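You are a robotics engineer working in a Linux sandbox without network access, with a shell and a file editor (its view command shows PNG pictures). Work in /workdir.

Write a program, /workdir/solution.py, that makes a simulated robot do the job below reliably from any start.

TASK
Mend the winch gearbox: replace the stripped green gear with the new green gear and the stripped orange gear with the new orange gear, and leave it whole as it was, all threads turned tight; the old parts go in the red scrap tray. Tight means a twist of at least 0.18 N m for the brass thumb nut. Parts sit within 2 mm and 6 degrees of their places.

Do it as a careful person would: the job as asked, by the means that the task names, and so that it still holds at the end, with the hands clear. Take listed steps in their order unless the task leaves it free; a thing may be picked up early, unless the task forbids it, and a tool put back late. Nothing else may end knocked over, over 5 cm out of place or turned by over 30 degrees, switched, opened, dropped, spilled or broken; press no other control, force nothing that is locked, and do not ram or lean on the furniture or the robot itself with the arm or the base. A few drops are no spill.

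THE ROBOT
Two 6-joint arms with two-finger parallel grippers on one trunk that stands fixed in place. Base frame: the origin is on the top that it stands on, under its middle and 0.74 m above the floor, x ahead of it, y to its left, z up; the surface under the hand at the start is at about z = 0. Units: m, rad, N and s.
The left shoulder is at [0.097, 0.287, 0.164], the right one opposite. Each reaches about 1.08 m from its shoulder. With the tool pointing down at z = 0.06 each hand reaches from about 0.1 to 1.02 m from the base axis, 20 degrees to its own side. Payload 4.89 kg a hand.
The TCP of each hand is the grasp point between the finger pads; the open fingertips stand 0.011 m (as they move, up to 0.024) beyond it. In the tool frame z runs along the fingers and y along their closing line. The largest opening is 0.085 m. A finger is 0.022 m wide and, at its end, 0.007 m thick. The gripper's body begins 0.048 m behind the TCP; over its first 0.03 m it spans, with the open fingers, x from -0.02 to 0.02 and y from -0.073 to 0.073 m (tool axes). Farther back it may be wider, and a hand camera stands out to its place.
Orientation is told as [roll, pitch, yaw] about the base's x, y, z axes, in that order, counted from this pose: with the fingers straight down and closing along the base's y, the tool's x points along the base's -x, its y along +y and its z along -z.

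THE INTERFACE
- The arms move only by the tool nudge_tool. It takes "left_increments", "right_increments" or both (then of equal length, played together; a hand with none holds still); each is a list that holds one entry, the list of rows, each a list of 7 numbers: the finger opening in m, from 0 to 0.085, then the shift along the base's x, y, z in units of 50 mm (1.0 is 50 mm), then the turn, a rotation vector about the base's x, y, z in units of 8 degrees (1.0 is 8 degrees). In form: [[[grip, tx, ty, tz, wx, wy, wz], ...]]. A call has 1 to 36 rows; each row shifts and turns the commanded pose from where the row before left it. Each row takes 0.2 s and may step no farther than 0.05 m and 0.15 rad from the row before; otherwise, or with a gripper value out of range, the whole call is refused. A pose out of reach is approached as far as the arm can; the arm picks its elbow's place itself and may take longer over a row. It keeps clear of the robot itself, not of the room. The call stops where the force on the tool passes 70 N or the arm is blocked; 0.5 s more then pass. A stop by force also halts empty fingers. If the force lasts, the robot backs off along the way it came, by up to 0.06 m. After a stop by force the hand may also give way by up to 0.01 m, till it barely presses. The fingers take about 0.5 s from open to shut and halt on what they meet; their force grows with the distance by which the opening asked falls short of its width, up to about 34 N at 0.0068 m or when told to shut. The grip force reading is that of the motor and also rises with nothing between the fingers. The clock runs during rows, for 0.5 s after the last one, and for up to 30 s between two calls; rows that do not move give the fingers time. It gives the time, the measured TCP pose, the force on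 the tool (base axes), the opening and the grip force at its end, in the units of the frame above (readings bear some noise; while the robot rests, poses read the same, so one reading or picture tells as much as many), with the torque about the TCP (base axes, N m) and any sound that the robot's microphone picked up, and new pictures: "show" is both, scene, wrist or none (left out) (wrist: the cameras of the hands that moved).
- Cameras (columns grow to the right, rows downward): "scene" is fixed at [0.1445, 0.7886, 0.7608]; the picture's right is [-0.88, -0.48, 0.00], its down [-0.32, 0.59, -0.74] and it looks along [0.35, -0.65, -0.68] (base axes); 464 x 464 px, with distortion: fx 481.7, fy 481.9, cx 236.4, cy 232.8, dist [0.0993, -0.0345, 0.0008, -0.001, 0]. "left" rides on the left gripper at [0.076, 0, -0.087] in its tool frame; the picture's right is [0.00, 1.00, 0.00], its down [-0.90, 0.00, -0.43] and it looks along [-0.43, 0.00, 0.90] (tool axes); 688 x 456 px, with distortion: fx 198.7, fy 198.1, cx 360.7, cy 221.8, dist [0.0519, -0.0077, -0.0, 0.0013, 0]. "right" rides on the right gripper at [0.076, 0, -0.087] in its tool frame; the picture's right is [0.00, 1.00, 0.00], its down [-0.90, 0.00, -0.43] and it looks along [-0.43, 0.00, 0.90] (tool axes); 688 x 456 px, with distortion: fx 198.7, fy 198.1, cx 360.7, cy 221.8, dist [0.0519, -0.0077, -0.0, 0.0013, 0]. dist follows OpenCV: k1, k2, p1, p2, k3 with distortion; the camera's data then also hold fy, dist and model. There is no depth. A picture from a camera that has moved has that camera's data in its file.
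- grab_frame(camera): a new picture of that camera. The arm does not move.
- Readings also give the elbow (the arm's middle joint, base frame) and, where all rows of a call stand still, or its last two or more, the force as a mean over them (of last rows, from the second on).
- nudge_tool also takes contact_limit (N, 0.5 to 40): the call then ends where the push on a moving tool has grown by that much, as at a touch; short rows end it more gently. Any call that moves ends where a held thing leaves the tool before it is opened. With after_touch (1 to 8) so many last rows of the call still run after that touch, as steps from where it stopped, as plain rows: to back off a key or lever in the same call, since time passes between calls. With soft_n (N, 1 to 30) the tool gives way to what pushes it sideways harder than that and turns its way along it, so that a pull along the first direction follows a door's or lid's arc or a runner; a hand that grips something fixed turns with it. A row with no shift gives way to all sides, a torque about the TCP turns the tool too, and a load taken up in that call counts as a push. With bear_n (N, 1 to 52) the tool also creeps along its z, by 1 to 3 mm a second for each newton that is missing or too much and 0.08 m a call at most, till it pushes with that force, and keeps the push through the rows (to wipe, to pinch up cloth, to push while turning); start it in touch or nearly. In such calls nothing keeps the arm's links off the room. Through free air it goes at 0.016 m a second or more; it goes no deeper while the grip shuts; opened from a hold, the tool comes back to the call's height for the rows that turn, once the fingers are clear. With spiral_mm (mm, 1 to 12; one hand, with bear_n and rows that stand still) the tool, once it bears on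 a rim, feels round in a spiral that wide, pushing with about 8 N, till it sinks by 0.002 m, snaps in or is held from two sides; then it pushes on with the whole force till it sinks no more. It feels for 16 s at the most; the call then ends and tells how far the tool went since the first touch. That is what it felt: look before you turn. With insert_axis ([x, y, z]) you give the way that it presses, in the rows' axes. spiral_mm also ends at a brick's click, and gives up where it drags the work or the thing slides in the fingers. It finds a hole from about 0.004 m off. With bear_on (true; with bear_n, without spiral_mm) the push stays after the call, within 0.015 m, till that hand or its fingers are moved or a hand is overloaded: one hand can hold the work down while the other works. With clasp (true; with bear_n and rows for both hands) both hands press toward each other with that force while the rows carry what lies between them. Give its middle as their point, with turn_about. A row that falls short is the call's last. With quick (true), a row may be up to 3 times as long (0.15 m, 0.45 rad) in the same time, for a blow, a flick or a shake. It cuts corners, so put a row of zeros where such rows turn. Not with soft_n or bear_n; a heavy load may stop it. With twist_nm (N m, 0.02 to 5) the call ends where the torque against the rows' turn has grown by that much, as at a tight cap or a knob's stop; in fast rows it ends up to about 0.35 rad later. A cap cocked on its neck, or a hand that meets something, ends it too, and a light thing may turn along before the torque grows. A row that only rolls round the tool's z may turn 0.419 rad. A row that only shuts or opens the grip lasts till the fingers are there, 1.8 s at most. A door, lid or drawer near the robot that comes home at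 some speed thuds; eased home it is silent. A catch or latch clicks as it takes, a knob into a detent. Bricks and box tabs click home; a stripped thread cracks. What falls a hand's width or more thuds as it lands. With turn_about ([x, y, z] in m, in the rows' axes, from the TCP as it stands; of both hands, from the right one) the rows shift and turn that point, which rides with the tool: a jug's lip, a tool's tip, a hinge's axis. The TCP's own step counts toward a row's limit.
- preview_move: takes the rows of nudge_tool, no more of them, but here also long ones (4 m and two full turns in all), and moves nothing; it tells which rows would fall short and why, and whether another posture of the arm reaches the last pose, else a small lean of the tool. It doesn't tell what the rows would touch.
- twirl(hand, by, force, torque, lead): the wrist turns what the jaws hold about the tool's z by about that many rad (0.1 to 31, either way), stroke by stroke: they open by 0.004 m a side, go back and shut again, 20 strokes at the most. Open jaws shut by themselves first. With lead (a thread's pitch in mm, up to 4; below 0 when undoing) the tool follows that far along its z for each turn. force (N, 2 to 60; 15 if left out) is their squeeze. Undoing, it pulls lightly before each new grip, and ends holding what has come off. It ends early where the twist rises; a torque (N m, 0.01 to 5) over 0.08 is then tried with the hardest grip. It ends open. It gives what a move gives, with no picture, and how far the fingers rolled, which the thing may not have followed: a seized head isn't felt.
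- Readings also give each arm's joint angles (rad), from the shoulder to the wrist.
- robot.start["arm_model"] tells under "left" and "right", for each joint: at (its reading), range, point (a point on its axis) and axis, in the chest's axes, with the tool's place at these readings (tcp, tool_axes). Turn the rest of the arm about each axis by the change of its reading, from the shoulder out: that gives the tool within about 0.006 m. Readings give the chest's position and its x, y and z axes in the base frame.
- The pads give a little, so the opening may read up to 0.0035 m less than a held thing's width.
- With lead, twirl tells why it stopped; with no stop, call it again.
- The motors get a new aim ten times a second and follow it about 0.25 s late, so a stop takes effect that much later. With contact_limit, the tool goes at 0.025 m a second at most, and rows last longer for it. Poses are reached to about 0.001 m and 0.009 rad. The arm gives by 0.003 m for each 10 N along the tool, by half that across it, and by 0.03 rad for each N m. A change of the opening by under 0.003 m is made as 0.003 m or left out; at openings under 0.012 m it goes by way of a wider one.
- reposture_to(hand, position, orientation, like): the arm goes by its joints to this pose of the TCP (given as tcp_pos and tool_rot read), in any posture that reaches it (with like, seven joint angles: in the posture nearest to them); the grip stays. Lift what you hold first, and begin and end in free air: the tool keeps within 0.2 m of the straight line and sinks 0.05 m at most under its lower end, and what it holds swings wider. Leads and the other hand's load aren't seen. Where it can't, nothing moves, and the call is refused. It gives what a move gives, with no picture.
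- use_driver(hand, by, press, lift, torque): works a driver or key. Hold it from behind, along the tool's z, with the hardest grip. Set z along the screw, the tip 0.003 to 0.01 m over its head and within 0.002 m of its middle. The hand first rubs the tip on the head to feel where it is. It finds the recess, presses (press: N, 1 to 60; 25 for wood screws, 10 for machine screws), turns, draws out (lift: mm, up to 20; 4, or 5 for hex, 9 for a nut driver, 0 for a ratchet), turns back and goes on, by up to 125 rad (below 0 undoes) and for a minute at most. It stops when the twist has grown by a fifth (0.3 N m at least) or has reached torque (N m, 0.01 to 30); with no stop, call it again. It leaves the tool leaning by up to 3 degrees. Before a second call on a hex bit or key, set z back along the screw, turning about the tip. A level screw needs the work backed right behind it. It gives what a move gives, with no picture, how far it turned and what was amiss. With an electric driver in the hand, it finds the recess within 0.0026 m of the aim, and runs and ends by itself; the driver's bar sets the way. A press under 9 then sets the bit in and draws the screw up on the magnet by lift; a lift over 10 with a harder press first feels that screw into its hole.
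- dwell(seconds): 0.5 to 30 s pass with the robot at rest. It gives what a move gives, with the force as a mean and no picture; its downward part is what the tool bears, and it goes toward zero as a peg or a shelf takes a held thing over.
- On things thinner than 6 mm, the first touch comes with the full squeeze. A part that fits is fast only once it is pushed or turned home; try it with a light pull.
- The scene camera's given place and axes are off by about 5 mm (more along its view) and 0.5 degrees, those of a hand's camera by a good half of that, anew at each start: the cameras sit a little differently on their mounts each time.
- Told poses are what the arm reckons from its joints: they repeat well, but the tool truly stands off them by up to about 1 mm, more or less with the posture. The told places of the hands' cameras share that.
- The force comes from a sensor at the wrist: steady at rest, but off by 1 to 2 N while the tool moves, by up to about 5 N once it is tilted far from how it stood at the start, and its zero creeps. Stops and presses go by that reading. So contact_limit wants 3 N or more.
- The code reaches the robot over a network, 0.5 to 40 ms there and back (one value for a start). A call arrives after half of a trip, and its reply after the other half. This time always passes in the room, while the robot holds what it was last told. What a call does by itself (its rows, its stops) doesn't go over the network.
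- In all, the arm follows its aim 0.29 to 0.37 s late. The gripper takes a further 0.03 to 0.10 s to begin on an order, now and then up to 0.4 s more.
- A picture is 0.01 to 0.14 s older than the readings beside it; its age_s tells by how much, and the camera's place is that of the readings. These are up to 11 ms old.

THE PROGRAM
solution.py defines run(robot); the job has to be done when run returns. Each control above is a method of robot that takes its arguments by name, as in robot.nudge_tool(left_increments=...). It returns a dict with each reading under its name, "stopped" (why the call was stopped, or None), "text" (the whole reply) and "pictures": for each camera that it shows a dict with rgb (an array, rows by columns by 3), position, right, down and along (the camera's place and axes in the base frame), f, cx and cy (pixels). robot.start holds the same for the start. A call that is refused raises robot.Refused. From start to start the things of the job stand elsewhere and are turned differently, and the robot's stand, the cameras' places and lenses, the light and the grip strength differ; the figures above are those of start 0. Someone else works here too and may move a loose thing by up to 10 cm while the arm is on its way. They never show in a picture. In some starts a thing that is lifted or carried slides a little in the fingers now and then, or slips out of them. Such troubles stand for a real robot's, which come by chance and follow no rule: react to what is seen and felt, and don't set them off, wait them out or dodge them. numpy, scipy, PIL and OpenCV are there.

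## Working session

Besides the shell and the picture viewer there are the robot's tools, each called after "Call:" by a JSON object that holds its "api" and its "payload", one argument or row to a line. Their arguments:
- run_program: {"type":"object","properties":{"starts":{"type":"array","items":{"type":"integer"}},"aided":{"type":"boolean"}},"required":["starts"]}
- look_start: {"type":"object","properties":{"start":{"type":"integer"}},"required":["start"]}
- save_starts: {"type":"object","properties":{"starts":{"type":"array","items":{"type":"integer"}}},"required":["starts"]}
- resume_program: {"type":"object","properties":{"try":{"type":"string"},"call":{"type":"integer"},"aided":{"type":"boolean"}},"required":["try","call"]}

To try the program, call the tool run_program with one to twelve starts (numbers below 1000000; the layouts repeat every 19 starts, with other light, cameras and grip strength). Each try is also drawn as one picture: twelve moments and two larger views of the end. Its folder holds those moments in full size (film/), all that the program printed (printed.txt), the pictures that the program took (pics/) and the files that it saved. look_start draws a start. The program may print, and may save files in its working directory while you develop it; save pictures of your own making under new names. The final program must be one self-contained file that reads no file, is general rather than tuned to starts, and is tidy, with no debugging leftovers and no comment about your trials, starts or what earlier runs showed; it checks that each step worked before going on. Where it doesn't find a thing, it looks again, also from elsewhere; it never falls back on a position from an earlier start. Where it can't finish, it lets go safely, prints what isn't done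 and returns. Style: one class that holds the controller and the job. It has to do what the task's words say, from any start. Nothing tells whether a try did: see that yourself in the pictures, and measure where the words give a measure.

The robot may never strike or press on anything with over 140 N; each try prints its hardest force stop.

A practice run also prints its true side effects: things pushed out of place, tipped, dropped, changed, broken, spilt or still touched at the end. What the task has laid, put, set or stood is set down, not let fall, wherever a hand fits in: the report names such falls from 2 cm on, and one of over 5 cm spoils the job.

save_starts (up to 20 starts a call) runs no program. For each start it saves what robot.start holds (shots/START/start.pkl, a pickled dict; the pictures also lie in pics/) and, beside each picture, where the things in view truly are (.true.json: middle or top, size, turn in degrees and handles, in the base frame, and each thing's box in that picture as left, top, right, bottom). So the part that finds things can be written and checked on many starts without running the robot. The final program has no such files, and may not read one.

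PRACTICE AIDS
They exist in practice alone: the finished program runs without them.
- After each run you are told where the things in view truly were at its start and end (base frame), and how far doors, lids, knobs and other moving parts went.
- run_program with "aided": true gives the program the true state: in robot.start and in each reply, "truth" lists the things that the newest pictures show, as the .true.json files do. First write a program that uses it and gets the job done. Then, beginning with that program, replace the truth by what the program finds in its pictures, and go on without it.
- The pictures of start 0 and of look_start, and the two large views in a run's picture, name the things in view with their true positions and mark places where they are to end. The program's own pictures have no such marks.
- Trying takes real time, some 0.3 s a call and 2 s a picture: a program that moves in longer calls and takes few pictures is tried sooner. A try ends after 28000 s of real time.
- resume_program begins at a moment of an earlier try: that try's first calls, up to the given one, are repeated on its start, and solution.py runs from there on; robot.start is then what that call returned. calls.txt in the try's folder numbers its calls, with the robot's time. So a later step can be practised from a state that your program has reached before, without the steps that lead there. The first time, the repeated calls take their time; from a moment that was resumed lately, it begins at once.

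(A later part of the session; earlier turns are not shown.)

```bash
cd /workdir; sed -n 1,420p dev/main.py
```

```text
"""Mends the winch gearbox: takes it apart, scraps the stripped gears, fits the new ones and builds it up again.

The left hand does the job by its own camera, which it first calibrates on the gearbox. The right hand only
fetches parts that lie too close to the left arm's foot.

A pose is [x, y, z, tilt about x, tilt about y, spin]. A part's origin is the middle of its underside. A hand's
x points away from its camera, its y along the closing line and its z up the fingers. The gearbox's origin is on
the table under the middle of the bar, with x toward the motor's end.

InterruptedError means that a step went wrong and may be tried again, RuntimeError that the job cannot go on.
"""
from copy import copy
from types import SimpleNamespace

import cv2
import numpy as np
from scipy.optimize import differential_evolution, least_squares
from scipy.spatial.transform import Rotation


def frame(pose):
    """The 4x4 matrix of a pose."""
    matrix = np.eye(4)
    matrix[:3, :3] = (Rotation.from_rotvec([pose[3], pose[4], 0]) * Rotation.from_rotvec([0, 0, pose[5]])).as_matrix()
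    matrix[:3, 3] = pose[:3]
    return matrix


def pose_of(matrix):
    """The pose of a 4x4 matrix."""
    axis = np.cross([0, 0, 1], matrix[:3, 2])
    tilt = axis * np.arctan2(np.linalg.norm(axis), matrix[2, 2]) / max(np.linalg.norm(axis), 1e-12)
    level = Rotation.from_rotvec(-tilt).as_matrix() @ matrix[:3, :3]
    return np.r_[matrix[:3, 3], tilt[:2], np.arctan2(level[1, 0], level[0, 0])]


def at(x=0.0, y=0.0, z=0.0, spin=0.0):
    """An upright pose, or a change of pose."""
    return np.array([x, y, z, 0.0, 0.0, spin])


def apply(matrix, points):
    return np.asarray(points) @ matrix[:3, :3].T + matrix[:3, 3]


def distance(a, b):
    """The distance between two poses or points, seen from above."""
    return np.hypot(a[0] - b[0], a[1] - b[1])


def tilt(pose):
    return np.hypot(pose[3], pose[4])


def angle_between(a, b):
    """The most that it takes to turn one pose into another."""
    return tilt(a - b) + abs(a[5] - b[5])


def grid(xs, ys, z=0.0):
    return np.stack(np.broadcast_arrays(np.asarray(xs)[:, None], np.asarray(ys), z), -1)


def rings(*profile):
    """Points on the circles of a round body, each given by its radius and height."""
    return np.array([[*radius * way, z] for radius, z in profile for way in COMPASS])


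def extent(points):
    """How far the points reach in each direction of the compass."""
    return np.max(points[:, :2] @ COMPASS.T, 0)


def edge(corners, tint, count, wall=0.0):
    """Outline rows (point, outward normal, height of the wall below, tint) along a line with the face on its left."""
    corners = np.asarray(corners, float)
    lengths = np.r_[0, np.cumsum(np.linalg.norm(np.diff(corners, axis=0), axis=1))]
    along = (np.arange(count) + 0.5) / count * lengths[-1]
    points = np.column_stack([np.interp(along, lengths, corners[:, k]) for k in range(3)])
    normals = np.cross(np.diff(corners, axis=0)[np.searchsorted(lengths, along) - 1], [0, 0, 1])
    normals /= np.linalg.norm(normals, axis=1, keepdims=True)
    return np.column_stack([points, normals, np.full(count, wall), np.tile(tint, (count, 1))])


def circle(x, y, z, radius, tint, count, wall=0.0):
    reach = radius / np.cos(np.pi / count)
    corners = [[x + reach * np.cos(a), y + reach * np.sin(a), z] for a in np.linspace(0, 2 * np.pi, count + 1)]
    return edge(corners, tint, count, wall)


def rectangle(x0, x1, y0, y1, z, tint, count, wall=0.0):
    return edge([[x0, y0, z], [x1, y0, z], [x1, y1, z], [x0, y1, z], [x0, y0, z]], tint, count, wall)


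def gear_outline(tint, height):
    tooth = [(-0.334, 0.0214), (-0.142, 0.0253), (0.142, 0.0253), (0.334, 0.0214)]
    corners = [[r * np.cos((k + share) * TOOTH_ANGLE), r * np.sin((k + share) * TOOTH_ANGLE), 0.008]
               for k in range(24) for share, r in tooth]
    return np.vstack([edge(corners + corners[:1], tint, 240), circle(0, 0, height, 0.0033, -tint, 12)])


# The robot.
SIDES = {"left": 1, "right": -1}
FEET = {"left": np.array([0.06, 0.42]), "right": np.array([0.06, -0.42])}
STANDS = [(at(), (0.06, 0.055), 0.15), *((at(*foot), (0.07, 0.07), 0.15) for foot in FEET.values())]
FOOT_ROOM = 0.275
WRIST_OFFSET = 0.134
WIDE_OPEN = 0.085
LEANS, SIDE_LEAN = np.radians([-36, 54]), np.radians(45)
LOOKOUTS = [at(0.33, 0.0, 0.42), at(0.30, 0.15, 0.42, -0.8), at(0.30, -0.15, 0.42, 0.8), at(0.42, 0.0, 0.42),
            at(0.30, -0.20, 0.42, -1.6), at(0.40, 0.25, 0.42, 1.6)]
WORK_RADIUS = 0.55
PART_LEVEL = 0.008
TABLE = grid(np.arange(0.03, 0.8, 0.002), np.arange(-0.7, 0.7, 0.002), PART_LEVEL)
COMPASS = np.array([[np.cos(angle), np.sin(angle)] for angle in np.radians(np.arange(0, 360, 15))])

# Tints weigh red, green and blue so that a face comes out brighter than what lies around it.
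LIGHT = np.array([1.0, 1.0, 1.0]) / 3
DARK = np.array([-1.0, 0.0, 0.0])
RED = np.array([0.7, -0.7, 0.0])
GREEN = np.array([-0.72, 1.0, -0.28])
ORANGE = np.array([1.0, -0.5, -0.5])
BLUE = np.array([-0.6, -0.3, 0.6])
BRASS = np.array([0.0, 1.0, -1.0])

# The ranges of log(red / green), log(blue / green) and, where it matters, log(green), counted from the table's colour.
COLOURS = {
    "wood": ((-0.12, 0.12), (-0.16, 0.16)),
    "green": ((-9.0, -0.38), (-9.0, 0.25)),
    "orange": ((0.22, 1.0), (-9.0, -0.18)),
    "blue": ((-9.0, -0.35), (0.62, 9.0)),
    "brass": ((-0.15, 0.18), (-9.0, -0.16)),
    "black": ((-9.0, 9.0), (-9.0, 9.0), (-9.0, -0.5)),
    "steel": ((-0.33, -0.08), (0.2, 0.55), (-0.6, 9.0)),
}

# The gearbox and its parts.
TOOTH_ANGLE = 2 * np.pi / 24
STUD, GREEN_SHAFT, ORANGE_SHAFT, BLUE_SHAFT = 0.0893, 0.0231, -0.0131, -0.0493
PLATE_MIDDLE = at(y=0.012)
PLATE = np.vstack([rectangle(-0.1172, 0.1172, -0.0398, 0.0637, 0.008, DARK, 120, 0.008)]
                  + [circle(x, y, 0.0094, 0.004, LIGHT, 8) for x in (-0.1074, 0.1074) for y in (-0.03, 0.054)])
CLOSED_GEARBOX = np.vstack(
    [PLATE]
    + [circle(x, 0, 0.086, 0.0122, BRASS, 28, 0.0101) for x in (-STUD, STUD)]
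    + [circle(x, 0, 0.086, 0.0032, -LIGHT, 10) for x in (-STUD, STUD)]
    + [edge([[-s * 0.075, -s * 0.0149, 0.0706], [s * 0.075, -s * 0.0149, 0.0706]], -BRASS, 24, 0.0046) for s in (-1, 1)])
NUT = np.vstack([circle(0, 0, 0.015, 0.0122, BRASS, 36, 0.0101), circle(0, 0, 0.015, 0.0032, -LIGHT, 16)])
BAR = np.vstack([rectangle(-0.1033, 0.1033, -0.0149, 0.0149, 0.0045, -BRASS, 90, 0.0045),
                 rectangle(0.0325, 0.0631, -0.006, 0.006, 0.02, DARK, 20, 0.015)]
                + [circle(x, 0, 0.0045, 0.0036, BRASS - LIGHT, 10)
                   for x in (-STUD, BLUE_SHAFT, ORANGE_SHAFT, GREEN_SHAFT, STUD)])
BAR_HALF = np.array([0.1033, 0.015, 0.00225])
BAR_SIDES = {1: grid(np.linspace(-0.1, 0.1, 21), [0]).reshape(-1, 3),
             2: grid(np.linspace(-0.1, 0.1, 21), np.linspace(-0.012, 0.012, 5)).reshape(-1, 3)}
HANDLE = grid([0.04, 0.048, 0.056], [0], 0.012)
BLOCKS = [(PLATE_MIDDLE, (0.118, 0.052), 0.01), (at(0.0595, 0.022), (0.014, 0.035), 0.04), (at(), (0.096, 0.007), 0.085)]
MOTOR = np.array([[x, y, z] for x in (0.048, 0.071) for y in (-0.012, 0.034) for z in (0.008, 0.028)])
FLAT_SLACK, LEANING_SLACK = at(0.003, 0.003, 0, 0.05), np.array([0.003, 0.003, 0.002, 0.1, 0.1, 0.05])
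THREAD_TOP = 0.077
STROKE = np.radians(84)
STROKE_RISE = 0.001 * STROKE / (2 * np.pi)
ENOUGH_TWIST, WANTED_TWIST = 0.20, 0.25

# The scrap tray, and the leaflet that leans back from its origin, the middle of its lower edge.
TRAY_HALF, TRAY_RIM, TRAY_FLOOR = np.array([0.085, 0.06]), 0.03, 0.004
TRAY = rectangle(-TRAY_HALF[0], TRAY_HALF[0], -TRAY_HALF[1], TRAY_HALF[1], TRAY_RIM, RED, 48, TRAY_RIM)
LEAFLET_HALF, LEAFLET_TOP, LEAFLET_LEAN = 0.21, 0.265, 0.51
LEAFLET = edge([[z * LEAFLET_LEAN, s * LEAFLET_HALF, z] for s, z in ((1, 0.1), (1, 0), (-1, 0), (-1, 0.1))], -BRASS, 36)


def new_part(name, kind, colour, outline, body, width, hold, seat, pin_top, sound=True):
    """body holds points of its hull, width and hold the opening and the hand's pose on it, seat its place in the gearbox."""
    return SimpleNamespace(name=name, kind=kind, colour=colour, outline=outline, body=body, half=body[:, :2].max(0),
                           width=width, hold=hold, seat=seat, pin_top=pin_top, sound=sound, pose=None, grasp=None)


def new_gear(name, colour, sound=True):
    tint, height, width, hold, shaft, foot = {
        "green": (GREEN, 0.034, 0.013, 0.0425, GREEN_SHAFT, 0.031),
        "orange": (ORANGE, 0.025, 0.013, 0.0415, ORANGE_SHAFT, 0.040),
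        "blue": (BLUE, 0.016, 0.029, 0.0325, BLUE_SHAFT, 0.049),
    }[colour]
    body = rings((0.0253, 0), (0.0253, 0.008), (0.0145, 0.016), (0.0065, height))
    return new_part(name, "gear", colour, gear_outline(tint, height), body, width, at(z=hold),
                    at(shaft, 0, foot, np.pi), 0.074, sound)


def new_nut(name, stud):
    body = rings((0.007, 0), (0.0122, 0.0049), (0.0122, 0.015))
    return new_part(name, "nut", "brass", NUT, body, 0.025, at(z=0.0265), at(stud, 0, 0.071, np.pi), 0.084)


def new_bar(name):
    faces = [grid(np.linspace(-0.1033, 0.1033, 14), [-0.015, 0.015], z) for z in (0, 0.0045)]
    body = np.vstack([face.reshape(-1, 3) for face in (*faces, grid([0.0325, 0.0631], [-0.006, 0.006], 0.02))])
    return new_part(name, "bar", "steel", BAR, body, 0.012, at(0.0478, 0, 0.0315), at(z=0.066), 0.084)


def finger_tip(opening):
    """The fingertips' z in the hand."""
    return -np.interp(opening, [0.025, 0.052, 0.085], [0.0237, 0.0205, 0.0107])


def hand_body(opening, load=None):
    """Points on the hull of the fingers, the gripper, its camera and the wrist, and of what they hold."""
    tip, half = finger_tip(opening), opening / 2
    sections = [(0.011, 0, half + 0.007, tip), (0.014, half, half + 0.02, 0.01), (0.02, half, half + 0.035, 0.03),
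                (0.02, 0, 0.075, 0.048), (0.03, 0, 0.06, 0.065), (0.115, 0, 0.115, 0.27)]
    sections += [(size, 0, size, z) for size, z in zip(np.linspace(0.045, 0.07, 7), np.linspace(0.08, 0.2, 7))]
    points = [(a * x, b * y, z) for x, inner, outer, z in sections for y in np.linspace(inner, outer, 4)
              for a in (-1, 0, 1) for b in (-1, 1)]
    points += [(x, y, 0.07) for x in (-0.06, -0.08, -0.1) for y in (-0.025, 0, 0.025)]
    return np.vstack([points, apply(frame(load.grasp), load.body)]) if load else np.array(points)


class GearboxMender:
    def __init__(self, robot):
        self.robot, self.reading = robot, robot.start
        self.hand = self.aim = self.grip = self.held = None
        self.cameras, self.overview, self.wall = {}, None, np.inf
        self.gearbox = self.tray = self.leaflet = None
        self.taken_spots, self.taken_slots, self.failed_grips = [], [], []
        self.nuts = [new_nut("the first nut", STUD), new_nut("the second nut", -STUD)]
        self.bar = new_bar("the bearing bar")
        self.blue = new_gear("the blue gear", "blue")
        self.old_gears = [new_gear(f"the stripped {colour} gear", colour, sound=False) for colour in ("orange", "green")]
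        self.new_gears = [new_gear(f"the new {colour} gear", colour) for colour in ("green", "orange")]
        self.parts = [*self.nuts, self.bar, self.blue, *self.old_gears, *self.new_gears]

    # ---- Moving the working hand ----

    def read(self, name):
        return np.asarray(self.reading[f"{self.hand}_{name}"])

    def unwound(self, pose):
        """The same pose of the hand, with its spin counted within the wrist's range."""
        x, y = pose[:2] - FEET[self.hand]
        middle = np.arctan2(y, x) + SIDES[self.hand] * np.arcsin(min(WRIST_OFFSET / np.hypot(x, y), 1))
        return np.r_[pose[:5], middle + (pose[5] - middle + np.pi) % (2 * np.pi) - np.pi]

    def tool(self):
        """The hand's measured pose."""
        matrix = frame(at(*self.read("tcp_pos")))
        matrix[:3, :3] = Rotation.from_euler("xyz", self.read("tool_rot")).as_matrix()
        return self.unwound(pose_of(matrix))

    def rows(self, waypoints, step, turn):
        """The increments that lead from the present aim through (pose, opening) waypoints."""
        rows, here = [], self.aim
        for pose, grip in waypoints:
            count = int(max(np.linalg.norm((pose - here)[:3]) / step, angle_between(pose, here) / turn)) + 1
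            frames = [frame(between) for between in np.linspace(here, pose, count + 1)]
            for a, b in zip(frames, frames[1:]):
                turned = Rotation.from_matrix(b[:3, :3] @ a[:3, :3].T).as_rotvec(degrees=True)
                rows.append(np.r_[grip, (b[:3, 3] - a[:3, 3]) / 0.05, turned / 8].tolist())
            here = pose
        return rows

    def play(self, waypoints, step=0.04, turn=0.13, **options):
        """Goes through (pose, opening) waypoints and tells whether the move was stopped."""
        rows = self.rows(waypoints, step, turn)
        for first in range(0, len(rows), 36):
            self.reading = self.robot.nudge_tool(**{f"{self.hand}_increments": [rows[first:first + 36]]}, **options)
            if self.reading["stopped"]:
                break
        stopped = self.reading["stopped"] or ""
        goal, self.grip = waypoints[-1]
        miss = self.tool() - goal
        if stopped or "bear_n" in options or np.linalg.norm(miss[:3]) > 0.003 or np.linalg.norm(miss[3:]) > 0.03:
            self.aim = goal + miss
        elif self.held or self.read("grasp_force") < 5:
            self.aim = goal + 0.4 * miss
        else:
            self.aim = goal
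        if self.held and ("left the tool" in stopped or self.read("opening") < self.held.width - 0.005):
            part, self.held = self.held, None
            part.pose = None
            raise InterruptedError(f"{part.name} slipped out of the fingers")
        return bool(stopped)

    def move(self, *poses, **options):
        return self.play([(pose, self.grip) for pose in poses], **options)

        self.play([(self.aim, opening)])

    def touch(self, rise, force=5):
        """Goes straight up or down, slowly, and tells whether that met resistance."""
        return self.move(self.aim + at(z=rise), step=0.003, contact_limit=force)

    def take_hand(self, hand):
        self.hand = hand
        self.aim, self.grip = self.tool(), WIDE_OPEN

    def swing(self):
        """The way of the working arm round its own foot, from beside the work to where it is out of the other's way."""
        angles = SIDES[self.hand] * np.radians([0, 35, 70, 105, 140])
        return [at(*FEET[self.hand] + 0.36 * np.array([np.cos(angle), np.sin(angle)]), z, angle)
                for angle, z in zip(angles, np.linspace(0.42, 0.6, len(angles)))]

    def change_to(self, hand):
        """Swings the working arm away and the other one in."""
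        self.travel(self.swing()[0], WIDE_OPEN)
        blocked = self.move(*self.swing()[1:])
        self.take_hand(hand)
        if blocked or self.move(*self.swing()[-2::-1]):
            raise RuntimeError("an arm is blocked")
        if hand not in self.cameras:
            self.calibrate(self.first_look(), PLATE)

    # ---- Keeping clear of things ----

    def ground(self, points, margin, without=None):
        """The height of what is known to stand within a margin of each point."""
        blocks = [(frame(part.pose), part.half, apply(frame(part.pose), part.body)[:, 2].max())
                  for part in self.parts if part.pose is not None and part is not self.held and part is not without]
        blocks += [(frame(middle), half, top) for middle, half, top in STANDS]
        if self.gearbox is not None:
            blocks += [(self.gearbox @ frame(middle), half, top) for middle, half, top in BLOCKS]
        if self.tray is not None:
            blocks.append((frame(self.tray), TRAY_HALF, TRAY_RIM))
        heights = 1.0 * (points[..., 0] + margin > self.wall)
        for matrix, half, top in blocks:
            inside = np.all(np.abs(apply(np.linalg.inv(matrix), points)[..., :2]) < np.add(half, margin), -1)
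            heights = np.maximum(heights, inside * top)
        if self.leaflet is not None:
            local = apply(np.linalg.inv(self.leaflet), points)
            face = np.clip((local[..., 0] + margin) / LEAFLET_LEAN, 0, LEAFLET_TOP)
            heights = np.maximum(heights, (np.abs(local[..., 1]) < LEAFLET_HALF + margin) * face)
        return heights

    def clearance(self, pose, opening, margin, load=None, without=None):
        """How far the hand at a pose, with its load, stays above the things below it."""
        points = apply(frame(pose), hand_body(opening, load))
        return np.min(points[:, 2] - self.ground(points, margin, without))

    def route(self, goal, opening):
        """Poses that lead to the goal round the arm's foot and over all that stands in the way."""
        count = int(max(distance(self.aim, goal) / 0.025, angle_between(self.aim, goal) / 0.12)) + 2
        path = np.linspace(self.aim, goal, count)
        outward = path[1:-1, :2] - FEET[self.hand]
        path[1:-1, :2] += outward * np.maximum(FOOT_ROOM / np.linalg.norm(outward, axis=1, keepdims=True) - 1, 0)
        if distance(self.aim, goal) > 0.005 or count > 2:
            if self.held:
                path[1:-1, 2] = path[:, 2].min()
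            width = self.held.width if self.held else opening
            lowest = path[:, 2] + [0.015 - self.clearance(pose, width, 0.015, self.held) for pose in path]
            slope = 0.025 * np.abs(np.subtract.outer(np.arange(count), np.arange(count)))
            path[:, 2] = np.max(np.maximum(path[:, 2], lowest) - slope, axis=1)
        return [np.r_[self.aim[:2], path[0, 2], self.aim[3:]], *path[1:], goal]

    def travel(self, goal, opening=None):
        goal = self.unwound(goal)
        opening = self.grip if opening is None else opening
        first, *rest = self.route(goal, opening)
        waypoints = [(first, self.grip)] + [(pose, opening) for pose in rest]
        stopped = self.play(waypoints, step=0.02 if self.held else 0.04)
        if stopped or np.linalg.norm((self.tool() - goal)[:3]) > 0.01:
            raise InterruptedError("the hand did not get to where it was sent")

    def reachable(self, goal):
        if distance(goal, FEET[self.hand]) < FOOT_ROOM:
            return False
        goal = self.unwound(goal)
        way = self.route(goal + at(z=0.04), self.grip)
        rows = self.rows([(pose, self.grip) for pose in way[::len(way) // 30 + 1] + [goal]], 1.0, 1.0)
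        return "every row is in reach" in self.robot.preview_move(**{f"{self.hand}_increments": [rows]})

    # ---- Seeing ----

    def look(self):
        """A picture of the working hand's camera, its colours counted from the table's."""
        self.move(self.aim)
        picture = self.robot.grab_frame(camera=self.hand)["pictures"][self.hand]
        view = SimpleNamespace(rgb=cv2.GaussianBlur(picture["rgb"].astype(np.float32), (0, 0), 0.6), lens=picture,
                               hand=frame(self.tool()), opening=self.read("opening"), camera=self.cameras.get(self.hand))
        if view.camera is None:
            told = frame(at(*picture["position"]))
            axes = np.column_stack([picture["right"], picture["down"], picture["along"]])
            told[:3, :3] = Rotation.from_matrix(axes).as_matrix()
            view.camera = self.cameras[self.hand] = SimpleNamespace(mount=np.linalg.inv(view.hand) @ told)
            view.camera.white = np.median(self.sample(view, self.project(view, TABLE[30:200:4, 150:550:4])), axis=(0, 1))
        view.rgb /= view.camera.white
        return view

    @staticmethod
    def project(view, points, mount=None):
        camera = view.hand @ (view.camera.mount if mount is None else mount)
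        local = (points - camera[:3, 3]) @ camera[:3, :3]
        depth = np.maximum(local[..., 2], 1e-3)
        x, y = local[..., 0] / depth, local[..., 1] / depth
        r2 = np.minimum(x * x + y * y, 6.0)
        k1, k2, p1, p2, k3 = view.lens["dist"]
        radial = 1 + r2 * (k1 + r2 * (k2 + r2 * k3))
        u = x * radial + 2 * p1 * x * y + p2 * (r2 + 2 * x * x)
        v = y * radial + p1 * (r2 + 2 * y * y) + 2 * p2 * x * y
        return np.stack([view.lens["f"] * u + view.lens["cx"], view.lens["fy"] * v + view.lens["cy"]], -1)

    @staticmethod
    def sample(view, pixels):
        return cv2.remap(view.rgb, pixels.astype(np.float32), None, cv2.INTER_LINEAR, borderMode=cv2.BORDER_REPLICATE)

    def visible(self, view, points):
        """Which points lie inside the picture and not behind the gripper."""
        pixels = self.project(view, points)
        seen = np.all((pixels > 3) & (pixels < np.array(view.rgb.shape[1::-1]) - 4), -1)
        eye = view.camera.mount[:3, 3]
        ray = apply(np.linalg.inv(view.hand), points) - eye
        for side in (-0.012, 0.012):
            share = (side - eye[0]) / np.maximum(ray[..., 0], 1e-6)
            y = np.abs(eye[1] + share * ray[..., 1]) - view.opening / 2
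            z = eye[2] + share * ray[..., 2] - finger_tip(view.opening)
            finger = (z > -0.002) & (y > -0.001) & (y < 0.012 + 1.1 * z)
            seen &= (share > 1) | ~(finger | (z > 0.055))
        return seen

    def shows(self, view, points, colour):
        """Which points of a grid are seen in a colour."""
        red, green, blue = np.moveaxis(np.log(self.sample(view, self.project(view, points)) + 0.04), -1, 0)
```

```bash
cd /workdir; sed -n 420,800p dev/main.py
```

```text
        red, green, blue = np.moveaxis(np.log(self.sample(view, self.project(view, points)) + 0.04), -1, 0)
        seen = self.visible(view, points)
        for ratio, (low, high) in zip((red - green, blue - green, green), COLOURS[colour]):
            seen &= (low < ratio) & (ratio < high)
        return seen

    def may_show(self, view, points, part):
        """Which points of a grid have the part's colour and lie neither at the wall nor behind the white leaflet."""
        margin = 0.02 if part.colour == "steel" else -0.003
        eye, ends = (apply(np.linalg.inv(self.leaflet), where) for where in (self.eye(view), points))
        before, behind = eye @ [-1, 0, LEAFLET_LEAN], ends @ [1, 0, -LEAFLET_LEAN] + margin
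        across = eye[1] + (ends[..., 1] - eye[1]) * max(before, 0) / (abs(before) + np.abs(behind))
        hidden = (behind > 0) & (np.abs(across) < LEAFLET_HALF + 0.01 + margin)
        return self.shows(view, points, part.colour) & ~hidden & (points[..., 0] < self.wall - 0.01)

    @staticmethod
    def eye(view):
        return apply(view.hand, view.camera.mount[:3, 3])

    def shadow(self, view, points):
        """The x and y at which points appear on the level of the loose parts."""
        eye = self.eye(view)
        return eye[:2] + (points[..., :2] - eye[:2]) * (eye[2] - PART_LEVEL) / (eye[2] - points[..., 2:])

    def patches(self, view, points, part):
        """The patches of a grid that may be the part, by colour and size, and that no known thing explains."""
        mask = self.may_show(view, points, part)
        hulls = [apply(frame(other.pose), other.body) for other in self.parts
                 if other is not part and other.colour == part.colour and other.pose is not None]
        for hull in hulls + [apply(self.gearbox, MOTOR)] * (part.colour == "brass"):
            mask[mask] = np.any(points[mask, :2] @ COMPASS.T > extent(self.shadow(view, hull)) + 0.002, 1)
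        mask = cv2.morphologyEx(mask.astype(np.uint8), cv2.MORPH_CLOSE, np.ones((3, 3)))
        _, labels, stats, _ = cv2.connectedComponentsWithStats(mask)
        step = distance(points[0, 0], points[0, 1])
        shares = stats[:, cv2.CC_STAT_AREA] * step ** 2 / (np.pi * part.half.prod())
        lengths = np.hypot(stats[:, cv2.CC_STAT_WIDTH], stats[:, cv2.CC_STAT_HEIGHT]) * step
        return [SimpleNamespace(share=share, middle=points[labels == label].mean(0), extent=extent(points[labels == label]))
                for label, share in enumerate(shares) if label and (share > 0.3 or lengths[label] > 0.15)]

    def silhouette(self, view, outline, matrix):
        """The outline's points in its own frame, moved to the foot of every wall that faces the camera."""
        eye = apply(np.linalg.inv(matrix), self.eye(view))
        facing = np.sum((eye - outline[:, :3]) * outline[:, 3:6], 1) > 0
        return outline[:, :3] - np.outer(facing * outline[:, 6], [0, 0, 1])

    def scan(self, view, outline, poses, reach, step, parent=np.eye(4)):
        """Shifts the outline about each pose; gives the best share of it that lies on edges of its tint, and where."""
        axes = [np.arange(-int(r / step), int(r / step) + 1) * step for r in reach]
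        shifts = np.stack(np.meshgrid(*axes), -1).reshape(-1, 3)
        best = (-np.inf, None)
        for pose in poses:
            matrix = parent @ frame(pose)
            points = apply(matrix, self.silhouette(view, outline, matrix)) + (shifts @ parent[:3, :3].T)[:, None]
            across = step * outline[:, 3:6] @ matrix[:3, :3].T
            inside, outside = (self.sample(view, self.project(view, points + side * across)) for side in (-1, 1))
            votes = np.clip(np.sum((inside - outside) * outline[:, 7:], -1) / 0.15, -1, 1)
            seen = self.visible(view, points)
            scores = np.sum(votes * seen, 1) / np.maximum(seen.sum(1), 0.4 * len(outline))
            if scores.max() > best[0]:
                best = (scores.max(), pose + at(*shifts[scores.argmax()]))
        return best

    def edges(self, view, outline, matrix, reach):
        """The outline's points that have an edge of their tint within some pixels, with its normal and its place."""
        local = self.silhouette(view, outline, matrix)
        points = apply(matrix, local)
        pixels = self.project(view, points)
        outward = outline[:, 3:6] @ matrix[:3, :3].T
        along = self.project(view, points + 1e-4 * np.cross(matrix[:3, 2], outward)) - pixels
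        normals = along[:, ::-1] * [1, -1] / np.linalg.norm(along, axis=1, keepdims=True)
        normals *= np.sign(np.sum(normals * (self.project(view, points + 1e-4 * outward) - pixels), 1))[:, None]
        offsets = np.arange(-reach - 1, reach + 1.01, 0.5)
        profile = self.sample(view, pixels[:, None] + offsets[:, None] * normals[:, None])
        drop = profile[:, :-2] - profile[:, 2:]
        strength = np.linalg.norm(drop, axis=2)
        left, middle, right = strength[:, :-2], strength[:, 1:-1], strength[:, 2:]
        tinted = np.sum(drop[:, 1:-1] * outline[:, None, 7:], 2) > 0.008
        usable = (middle > left) & (middle >= right) & (middle > 0.03) & tinted
        offsets = offsets[2:-2] + 0.25 * (right - left) / np.maximum(2 * middle - left - right, 1e-9)
        merit = usable * np.sqrt(middle) * np.exp(-0.5 * (offsets / reach) ** 2)
        rows, best = np.arange(len(points)), merit.argmax(1)
        keep = usable[rows, best] & self.visible(view, points)
        return local[keep], normals[keep], (pixels + offsets[rows, best, None] * normals)[keep]

    def fit(self, views, outline, pose, slack, parent=np.eye(4), mount_slack=np.zeros(6), reaches=(3, 2, 1.5)):
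        """Draws the outline onto the views' edges; gives the share of it that matches them, and its pose.

        The slacks tell how far the pose and the camera's mount may be off; a mount with slack is corrected too.
        """
        camera, slack = views[0].camera, np.r_[slack, mount_slack]
        free, first_mount = slack > 0, camera.mount

        def unpack(values):
            change = np.zeros(12)
            change[free] = values * slack[free]
            return pose + change[:6], first_mount @ frame(change[6:])

        def misses(values):
            tried, mount = unpack(values)
            matrix = parent @ frame(tried)
            return np.concatenate([np.sum((self.project(view, apply(matrix, local), mount) - pixels) * normals, 1)
                                   for view, (local, normals, pixels) in zip(views, found)] + [values / 2])

        values, fitted = np.zeros(free.sum()), pose
        for reach in reaches:
            found = [self.edges(view, outline, parent @ frame(fitted), reach) for view in views]
            values = least_squares(misses, values, loss="cauchy", f_scale=reach / 4, max_nfev=15).x
            fitted, camera.mount = unpack(values)
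        seen = sum(self.visible(view, apply(parent @ frame(fitted), outline[:, :3])).sum() for view in views)
        return np.sum(np.abs(misses(values)[:-len(values)]) < 0.6) / max(seen, len(outline) / 4), fitted

    def fit_body(self, views, part, place):
        """Turns a round part until it covers the patches of its colour; gives the share that agrees, and its pose."""
        around = grid(*(middle + np.arange(-0.15, 0.15, 0.001) for middle in place[:2]), PART_LEVEL)
        found = [(view, patches) for view in views if (patches := self.patches(view, around, part))]
        if len(found) < 2:
            return 0.0, None
        steps = np.arange(-0.04, 0.041, 0.005)
        middles = np.vstack([grid(*np.add.outer(place[:2], steps), z).reshape(-1, 3) for z in np.arange(0.01, 0.1, 0.01)])
        gaps = [np.linalg.norm([self.shadow(view, middles) - patch.middle[:2] for patch in patches], axis=2)
                for view, patches in found]
        nearest = np.argmin(sum(np.minimum(gap.min(0), 0.03) for gap in gaps))
        found = [(view, patches[gap[:, nearest].argmin()]) for (view, patches), gap in zip(found, gaps)]

        def matrix(values, lean):
            return frame([*middles[nearest] + values[:3], *lean, 0]) @ frame([0, 0, 0, *values[3:5], 0]) @ frame(at(z=-0.008))

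        def misses(values, lean):
            """In millimetres; the last value is the width of the patches' pale fringe."""
            points = apply(matrix(values, lean), part.body)
            sunk = np.full(8 * len(found), min(points[:, 2].min(), 0))
            sides = [extent(self.shadow(view, points)) - values[5] - patch.extent for view, patch in found]
            return 1000 * np.concatenate([*sides, sunk, values[5:]])

        fits = []
        for lean in [angle * way for angle in np.radians([10, 60, 120, 170]) for way in COMPASS[::4]]:
            fit = least_squares(misses, np.zeros(6), args=(lean,), loss="cauchy", x_scale="jac", max_nfev=30)
            points = apply(matrix(fit.x, lean), part.body)
            floating = max(points[:, 2].min() - self.ground(points.mean(0), 0.003, without=part) - 0.001, 0)
            cost = fit.cost / len(fit.fun) + 200 * floating
            fits.append((cost, np.mean(np.abs(fit.fun[:len(found) * len(COMPASS)]) < 1.5), pose_of(matrix(fit.x, lean))))
        return min(fits, key=lambda fit: fit[0])[1:]

    def fit_bar(self, views, bar, place):
        """Turns the bar until it covers the most steel in the views; gives how much that is, and its pose."""
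        around = grid(*(middle + np.arange(-0.25, 0.25, 0.001) for middle in place[:2]), PART_LEVEL)
        gains = [(1.5 * self.may_show(view, around, bar) - 0.5 * self.visible(view, around)).astype(np.float32) for view in views]
        support = self.ground(place[:3], 0.03) + 0.003

        def loss(values):
            """For many poses of the bar's middle at once, each with its roll, pitch and yaw."""
            middles, axes = values[:3].T[:, None], Rotation.from_euler("xyz", values[3:].T).inv().as_matrix()
            lowest = middles[:, 0, 2] - np.abs(axes[..., 2]) @ BAR_HALF
            total = 20 * np.abs(lowest - np.clip(lowest, 0, support))
            for view, gain in zip(views, gains):
                rays = (self.eye(view) - middles) @ axes.transpose(0, 2, 1)
                rays /= np.linalg.norm(rays, axis=2, keepdims=True)
                for axis in (1, 2):
                    side = np.where(np.arange(3) == axis, np.sign(rays) * BAR_HALF, BAR_SIDES[axis])
                    cells = ((self.shadow(view, middles + side @ axes) - around[0, 0, :2]) / 0.001).astype(np.float32)
                    area = np.abs(rays[:, 0, axis]) * BAR_HALF[2] / BAR_HALF[axis]
                    total -= area * cv2.remap(gain, cells[..., 1], cells[..., 0], cv2.INTER_LINEAR).mean(1) / len(views)
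            return total

        def doubt(matrix):
            """Grows where the handle would be in the table or in plain sight, and falls where it is seen."""
            black = np.array([self.shows(view, apply(matrix, HANDLE), "black").mean() for view in views])
            facing = np.array([apply(np.linalg.inv(matrix), self.eye(view))[2] > 0 for view in views])
            return np.mean(facing * (1 - black) - black) + 50 * max(-0.003 - apply(matrix, bar.body)[:, 2].min(), 0)

        bounds = [*np.add.outer(place[:2], [-0.07, 0.07]), (0, 0.06), (-1.8, 1.8), (-0.4, 0.4), (-0.2, np.pi + 0.2)]
        best = differential_evolution(loss, bounds, strategy="randtobest1bin", maxiter=200, popsize=30, tol=0.002,
                                      recombination=0.9, seed=0, polish=False, updating="deferred", vectorized=True)
        middle = frame(at(*best.x[:3], best.x[5])) @ frame([0, 0, 0, 0, best.x[4], 0])
        ways = [middle @ frame([0, 0, 0, best.x[3] + roll, 0, spin]) @ frame(at(z=-BAR_HALF[2]))
                for roll in (0, np.pi) for spin in (0, np.pi)]
        return -best.fun, pose_of(min(ways, key=doubt))

    # ---- Finding things ----

    def look_out(self):
        """Views of the whole table, from one place after another."""
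        for lookout in LOOKOUTS:
            side = SIDES[self.hand]
            self.travel(lookout * [1, side, 1, 1, 1, side], None if self.held else WIDE_OPEN)
            yield self.look()

    def look_round(self, part, place):
        """Views of a place from four sides, each from as near as is safe and shows the whole part."""
        heights = [z for z in (0.1, 0.15, 0.22, 0.3) if z > part.half[0]]
        for spin in np.radians([-135, -45, 45, 135]):
            poses = (pose_of(frame(at(*place[:2], 0, spin)) @ frame(at(-0.7 * z, 0, z))) for z in heights)
            pose = next((pose for pose in poses
                         if pose[0] > 0.1 and self.clearance(pose, WIDE_OPEN, 0.02) > 0.04 and self.reachable(pose)), None)
            if pose is not None:
                self.travel(pose, WIDE_OPEN)
                yield self.look()

    def first_look(self):
        """Finds the leaflet and the gearbox, and gives the view that shows them."""
        for view in self.look_out():
            if self.find_leaflet(view) and (self.gearbox is not None or self.find_gearbox(view)):
                return view
        raise RuntimeError("the gearbox and its leaflet were not found")

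    def find_leaflet(self, view):
        poses = [at(0.48, spin=spin) for spin in np.radians(np.arange(-40, 41, 4))]
        score, pose = self.scan(view, LEAFLET, poses, (0.2, 0.35, 0), 0.01)
        if score > 0.5:
            self.leaflet = frame(self.fit([view], LEAFLET, pose, at(0.01, 0.01, 0, 0.05))[1])
        return self.leaflet is not None

    def find_gearbox(self, view):
        poses = [at(0.33, spin=spin) for spin in np.radians(np.arange(0, 180, 6))]
        _, middle = self.scan(view, rectangle(-0.118, 0.118, -0.052, 0.052, 0.006, DARK, 24), poses, (0.2, 0.35, 0), 0.01)
        poses = [pose_of(frame(middle + at(spin=spin)) @ frame(-PLATE_MIDDLE))
                 for spin in np.radians(np.add.outer([0, 180], [-4, -2, 0, 2, 4])).flat]
        score, pose = self.scan(view, CLOSED_GEARBOX[::2], poses, (0.012, 0.012, 0), 0.003)
        if score > 0.65:
            self.gearbox = frame(self.fit([view], CLOSED_GEARBOX, pose, at(0.01, 0.01, 0, 0.05))[1])
        return self.gearbox is not None

    def calibrate(self, overview, outline):
        """Looks at the gearbox from all sides; corrects the camera's mount by that, and gives the gearbox's pose."""
        views, pose = [overview], pose_of(self.gearbox)
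        for x, z, spin in ((0, 0.25, -90), (0.09, 0.13, 0), (-0.03, 0.13, 0), (-0.09, 0.13, 180), (0.09, 0.13, 180)):
            self.travel(pose_of(self.gearbox @ frame(at(x, 0, z, np.radians(spin)))))
            views.append(self.look())
        for count, reaches in ((2, (4, 3, 2)), (len(views), (10, 7, 5, 3, 2, 1.5))):
            quality, pose = self.fit(views[:count], outline, pose, at(0.01, 0.01, 0, 0.05),
                                     mount_slack=[0.004] * 3 + [0.005] * 3, reaches=reaches)
        if quality < 0.6:
            raise RuntimeError("the pictures of the gearbox do not agree")
        return pose

    def find_tray(self, view):
        """Looks for the tray, near its last place if it has one."""
        if self.tray is None:
            middle, reach, spins = at(0.32), (0.22, 0.55, 0), np.arange(0, 180, 6)
        else:
            middle, reach, spins = self.tray, (0.13, 0.13, 0), np.arange(-48, 49, 6)
        score, pose = self.scan(view, TRAY, [middle + at(spin=spin) for spin in np.radians(spins)], reach, 0.008)
        if score > 0.6:
            self.tray = self.fit([view], TRAY, pose, at(0.01, 0.01, 0, 0.05), reaches=(8, 5, 3, 2))[1]
        return score > 0.6

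    def seat(self, part, foot=None):
        """The part's pose on its pin: at home, or with its underside at some height."""
        pose = pose_of(self.gearbox @ frame(part.seat))
        return pose if foot is None else np.r_[pose[:2], foot, pose[3:]]

    def on_pin(self, part):
        return part.pose is not None and distance(part.pose, self.seat(part)) < 0.006

    def in_tray(self, pose):
        return bool(np.all(np.abs(apply(np.linalg.inv(frame(self.tray)), pose[:3])[:2]) < TRAY_HALF - 0.02))

    @staticmethod
    def phases(part, pose):
        """The pose with each of the turns that look different on a gear."""
        return [pose + at(spin=k / 6 * TOOTH_ANGLE) for k in range(6 if part.kind == "gear" else 1)]

    @staticmethod
    def overturned(part, pose):
        """Whether the part leans too much for its usual grip."""
        return tilt(pose) > (0.12 if part.kind == "nut" else 0.55)

    @staticmethod
    def convincing(part, quality):
        return quality > (0.55 if part.sound else 0.35)

    def spots(self, view, part):
        """Places where the part may lie by the patches of its colour, the likeliest first."""
        patches = [patch for patch in self.patches(view, TABLE, part) if patch.share < 3.5
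                   and distance(patch.middle, self.gearbox[:3, 3]) < WORK_RADIUS and self.ground(patch.middle, 0) < 0.1]
        patches.sort(key=lambda patch: abs(np.log(patch.share)) + (self.ground(patch.middle, 0, without=part) > 0))
        return (at(*patch.middle[:2]) for patch in patches[:3])

    def examine(self, part, place):
        """Looks from all sides at where the part may lie, in any position; measures it there and tells whether it does."""
        views = list(self.look_round(part, place))
        find, enough = (self.fit_bar, 0.15) if part.kind == "bar" else (self.fit_body, 0.45)
        agreement, pose = find(views, part, place) if len(views) > 1 else (0.0, None)
        if agreement < enough:
            return False
        flat = at(*apply(frame(pose), part.body.mean(0) * [0, 0, 1])[:2], 0, pose[5])
        part.pose = flat if tilt(pose) < 0.1 and pose[2] < 0.002 else pose
        for guess, slack in ((flat, FLAT_SLACK), (pose, LEANING_SLACK)):
            if not self.overturned(part, pose if part.kind == "bar" else guess):
                quality, fitted = max((self.fit(views, part.outline, start, slack, reaches=(8, 5, 3, 2, 1.5))
                                       for start in self.phases(part, guess)), key=lambda fit: fit[0])
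                if self.convincing(part, quality):
                    part.pose = fitted
                    break
        return True

    def search(self, part):
        """Looks all over the table for a part and tells whether it is there."""
        tried = []
        for view in self.look_out():
            for pose in self.spots(view, part):
                if all(distance(pose, other) > 0.015 for other in tried) and self.examine(part, pose):
                    return True
                tried.append(pose)
        return False

    def locate(self, part):
        """Finds a part that was lost, on its pin or anywhere else."""
        self.move(self.aim + at(z=0.05))
        if not self.measure_on_pin(part) and not self.search(part):
            self.fetch(part)

    def measure(self, view, part):
        """Measures a part that stands near its expected pose; tells whether it does."""
        poses = self.phases(part, part.pose)
        if part.kind == "bar":
            poses = [part.pose + at(spin=spin) for spin in np.radians(np.arange(-6, 7))]
        _, pose = self.scan(view, part.outline[::2], poses, (0.012, 0.012, 0), 0.001)
        quality, pose = self.fit([view], part.outline, pose, LEANING_SLACK if pose[2:5].any() else FLAT_SLACK)
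        if self.convincing(part, quality):
            part.pose = pose
        return self.convincing(part, quality)

    def measure_on_pin(self, part):
        """Looks at the part's pin from above and measures how high the part sits; tells whether it is there."""
        foot = part.pin_top if part.pose is None else max(part.pose[2], part.seat[2])
        self.travel(self.holding(part, self.seat(part, foot + 0.04)), part.width + 0.018)
        view, span = self.look(), (part.pin_top - part.seat[2]) / 2
        poses = self.phases(part, self.seat(part, part.seat[2] + span))
        _, pose = self.scan(view, part.outline[::2], poses, (0, 0, span + 0.001), 0.001)
        _, centred = self.fit([view], part.outline, pose, at(0, 0, 0.003, 0.05 * (part.kind == "gear")))
        quality, free = self.fit([view], part.outline, centred, at(0.001, 0.001, 0.003, 0.05))
        foot = (centred[2] + free[2]) / 2
        raised = foot > part.seat[2] + (0.003 if part.kind == "gear" else 0.0016)
        part.pose = self.seat(part, foot if raised else None) if self.convincing(part, quality) else None
        return part.pose is not None

    def at_home(self, part):
        return self.measure_on_pin(part) and part.pose[2] < part.seat[2] + 0.001

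    def inspect(self, part):
        """Measures how the held part sits in the fingers."""
        view = self.look()
        _, pose = self.scan(view, part.outline[::2], self.phases(part, part.grasp), (0.006, 0.001, 0.006), 0.001, view.hand)
        quality, pose = self.fit([view], part.outline, pose, at(0.003, 0.003, 0.003, 0.05), view.hand)
        _, tilted = self.fit([view], part.outline, pose, [0.003, 0.003, 0.003, 0, 0.1, 0.05], view.hand)
        if abs(tilted[4] - pose[4]) > 0.05:
            pose = tilted
        if self.convincing(part, quality):
            part.grasp = pose

    # ---- Handling parts ----

    def holding(self, part, pose, turn=0.0):
        """The hand's pose for a fresh grip on a part that has this pose."""
        return self.unwound(pose_of(frame(pose) @ frame(part.hold + at(spin=turn))))

    @staticmethod
    def squared_grasp(part):
        """The held part's frame in the hand; of a round part the spin is taken as the hand's."""
        return frame(part.grasp * [1, 1, 1, 1, 1, part.kind == "bar"])

    def carrying(self, part, pose):
        """The hand's pose that gives the held part this pose."""
        return self.unwound(pose_of(frame(pose) @ np.linalg.inv(self.squared_grasp(part))))

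    def carried(self, part):
        """The held part's pose."""
        return pose_of(frame(self.tool()) @ frame(part.grasp))

    def usual_grips(self, part):
        """The hand's poses on a part that stands more or less upright."""
        if part.kind == "bar":
            return [self.holding(part, part.pose, turn) for turn in (0, np.pi)]
        turns = np.radians(sorted(range(-165, 181, 15), key=abs))
        return [self.holding(part, np.r_[part.pose[:5], self.seat(part)[5]], turn) for turn in turns]

    def raised(self, hand, part):
        """The hand's pose, lifted as far as its closed fingers need to stay off what the part lies on."""
        floor = max(apply(frame(part.pose), part.body)[:, 2].min(), 0)
        rise = floor + 0.0015 - apply(hand, hand_body(part.width))[:, 2].min()
```

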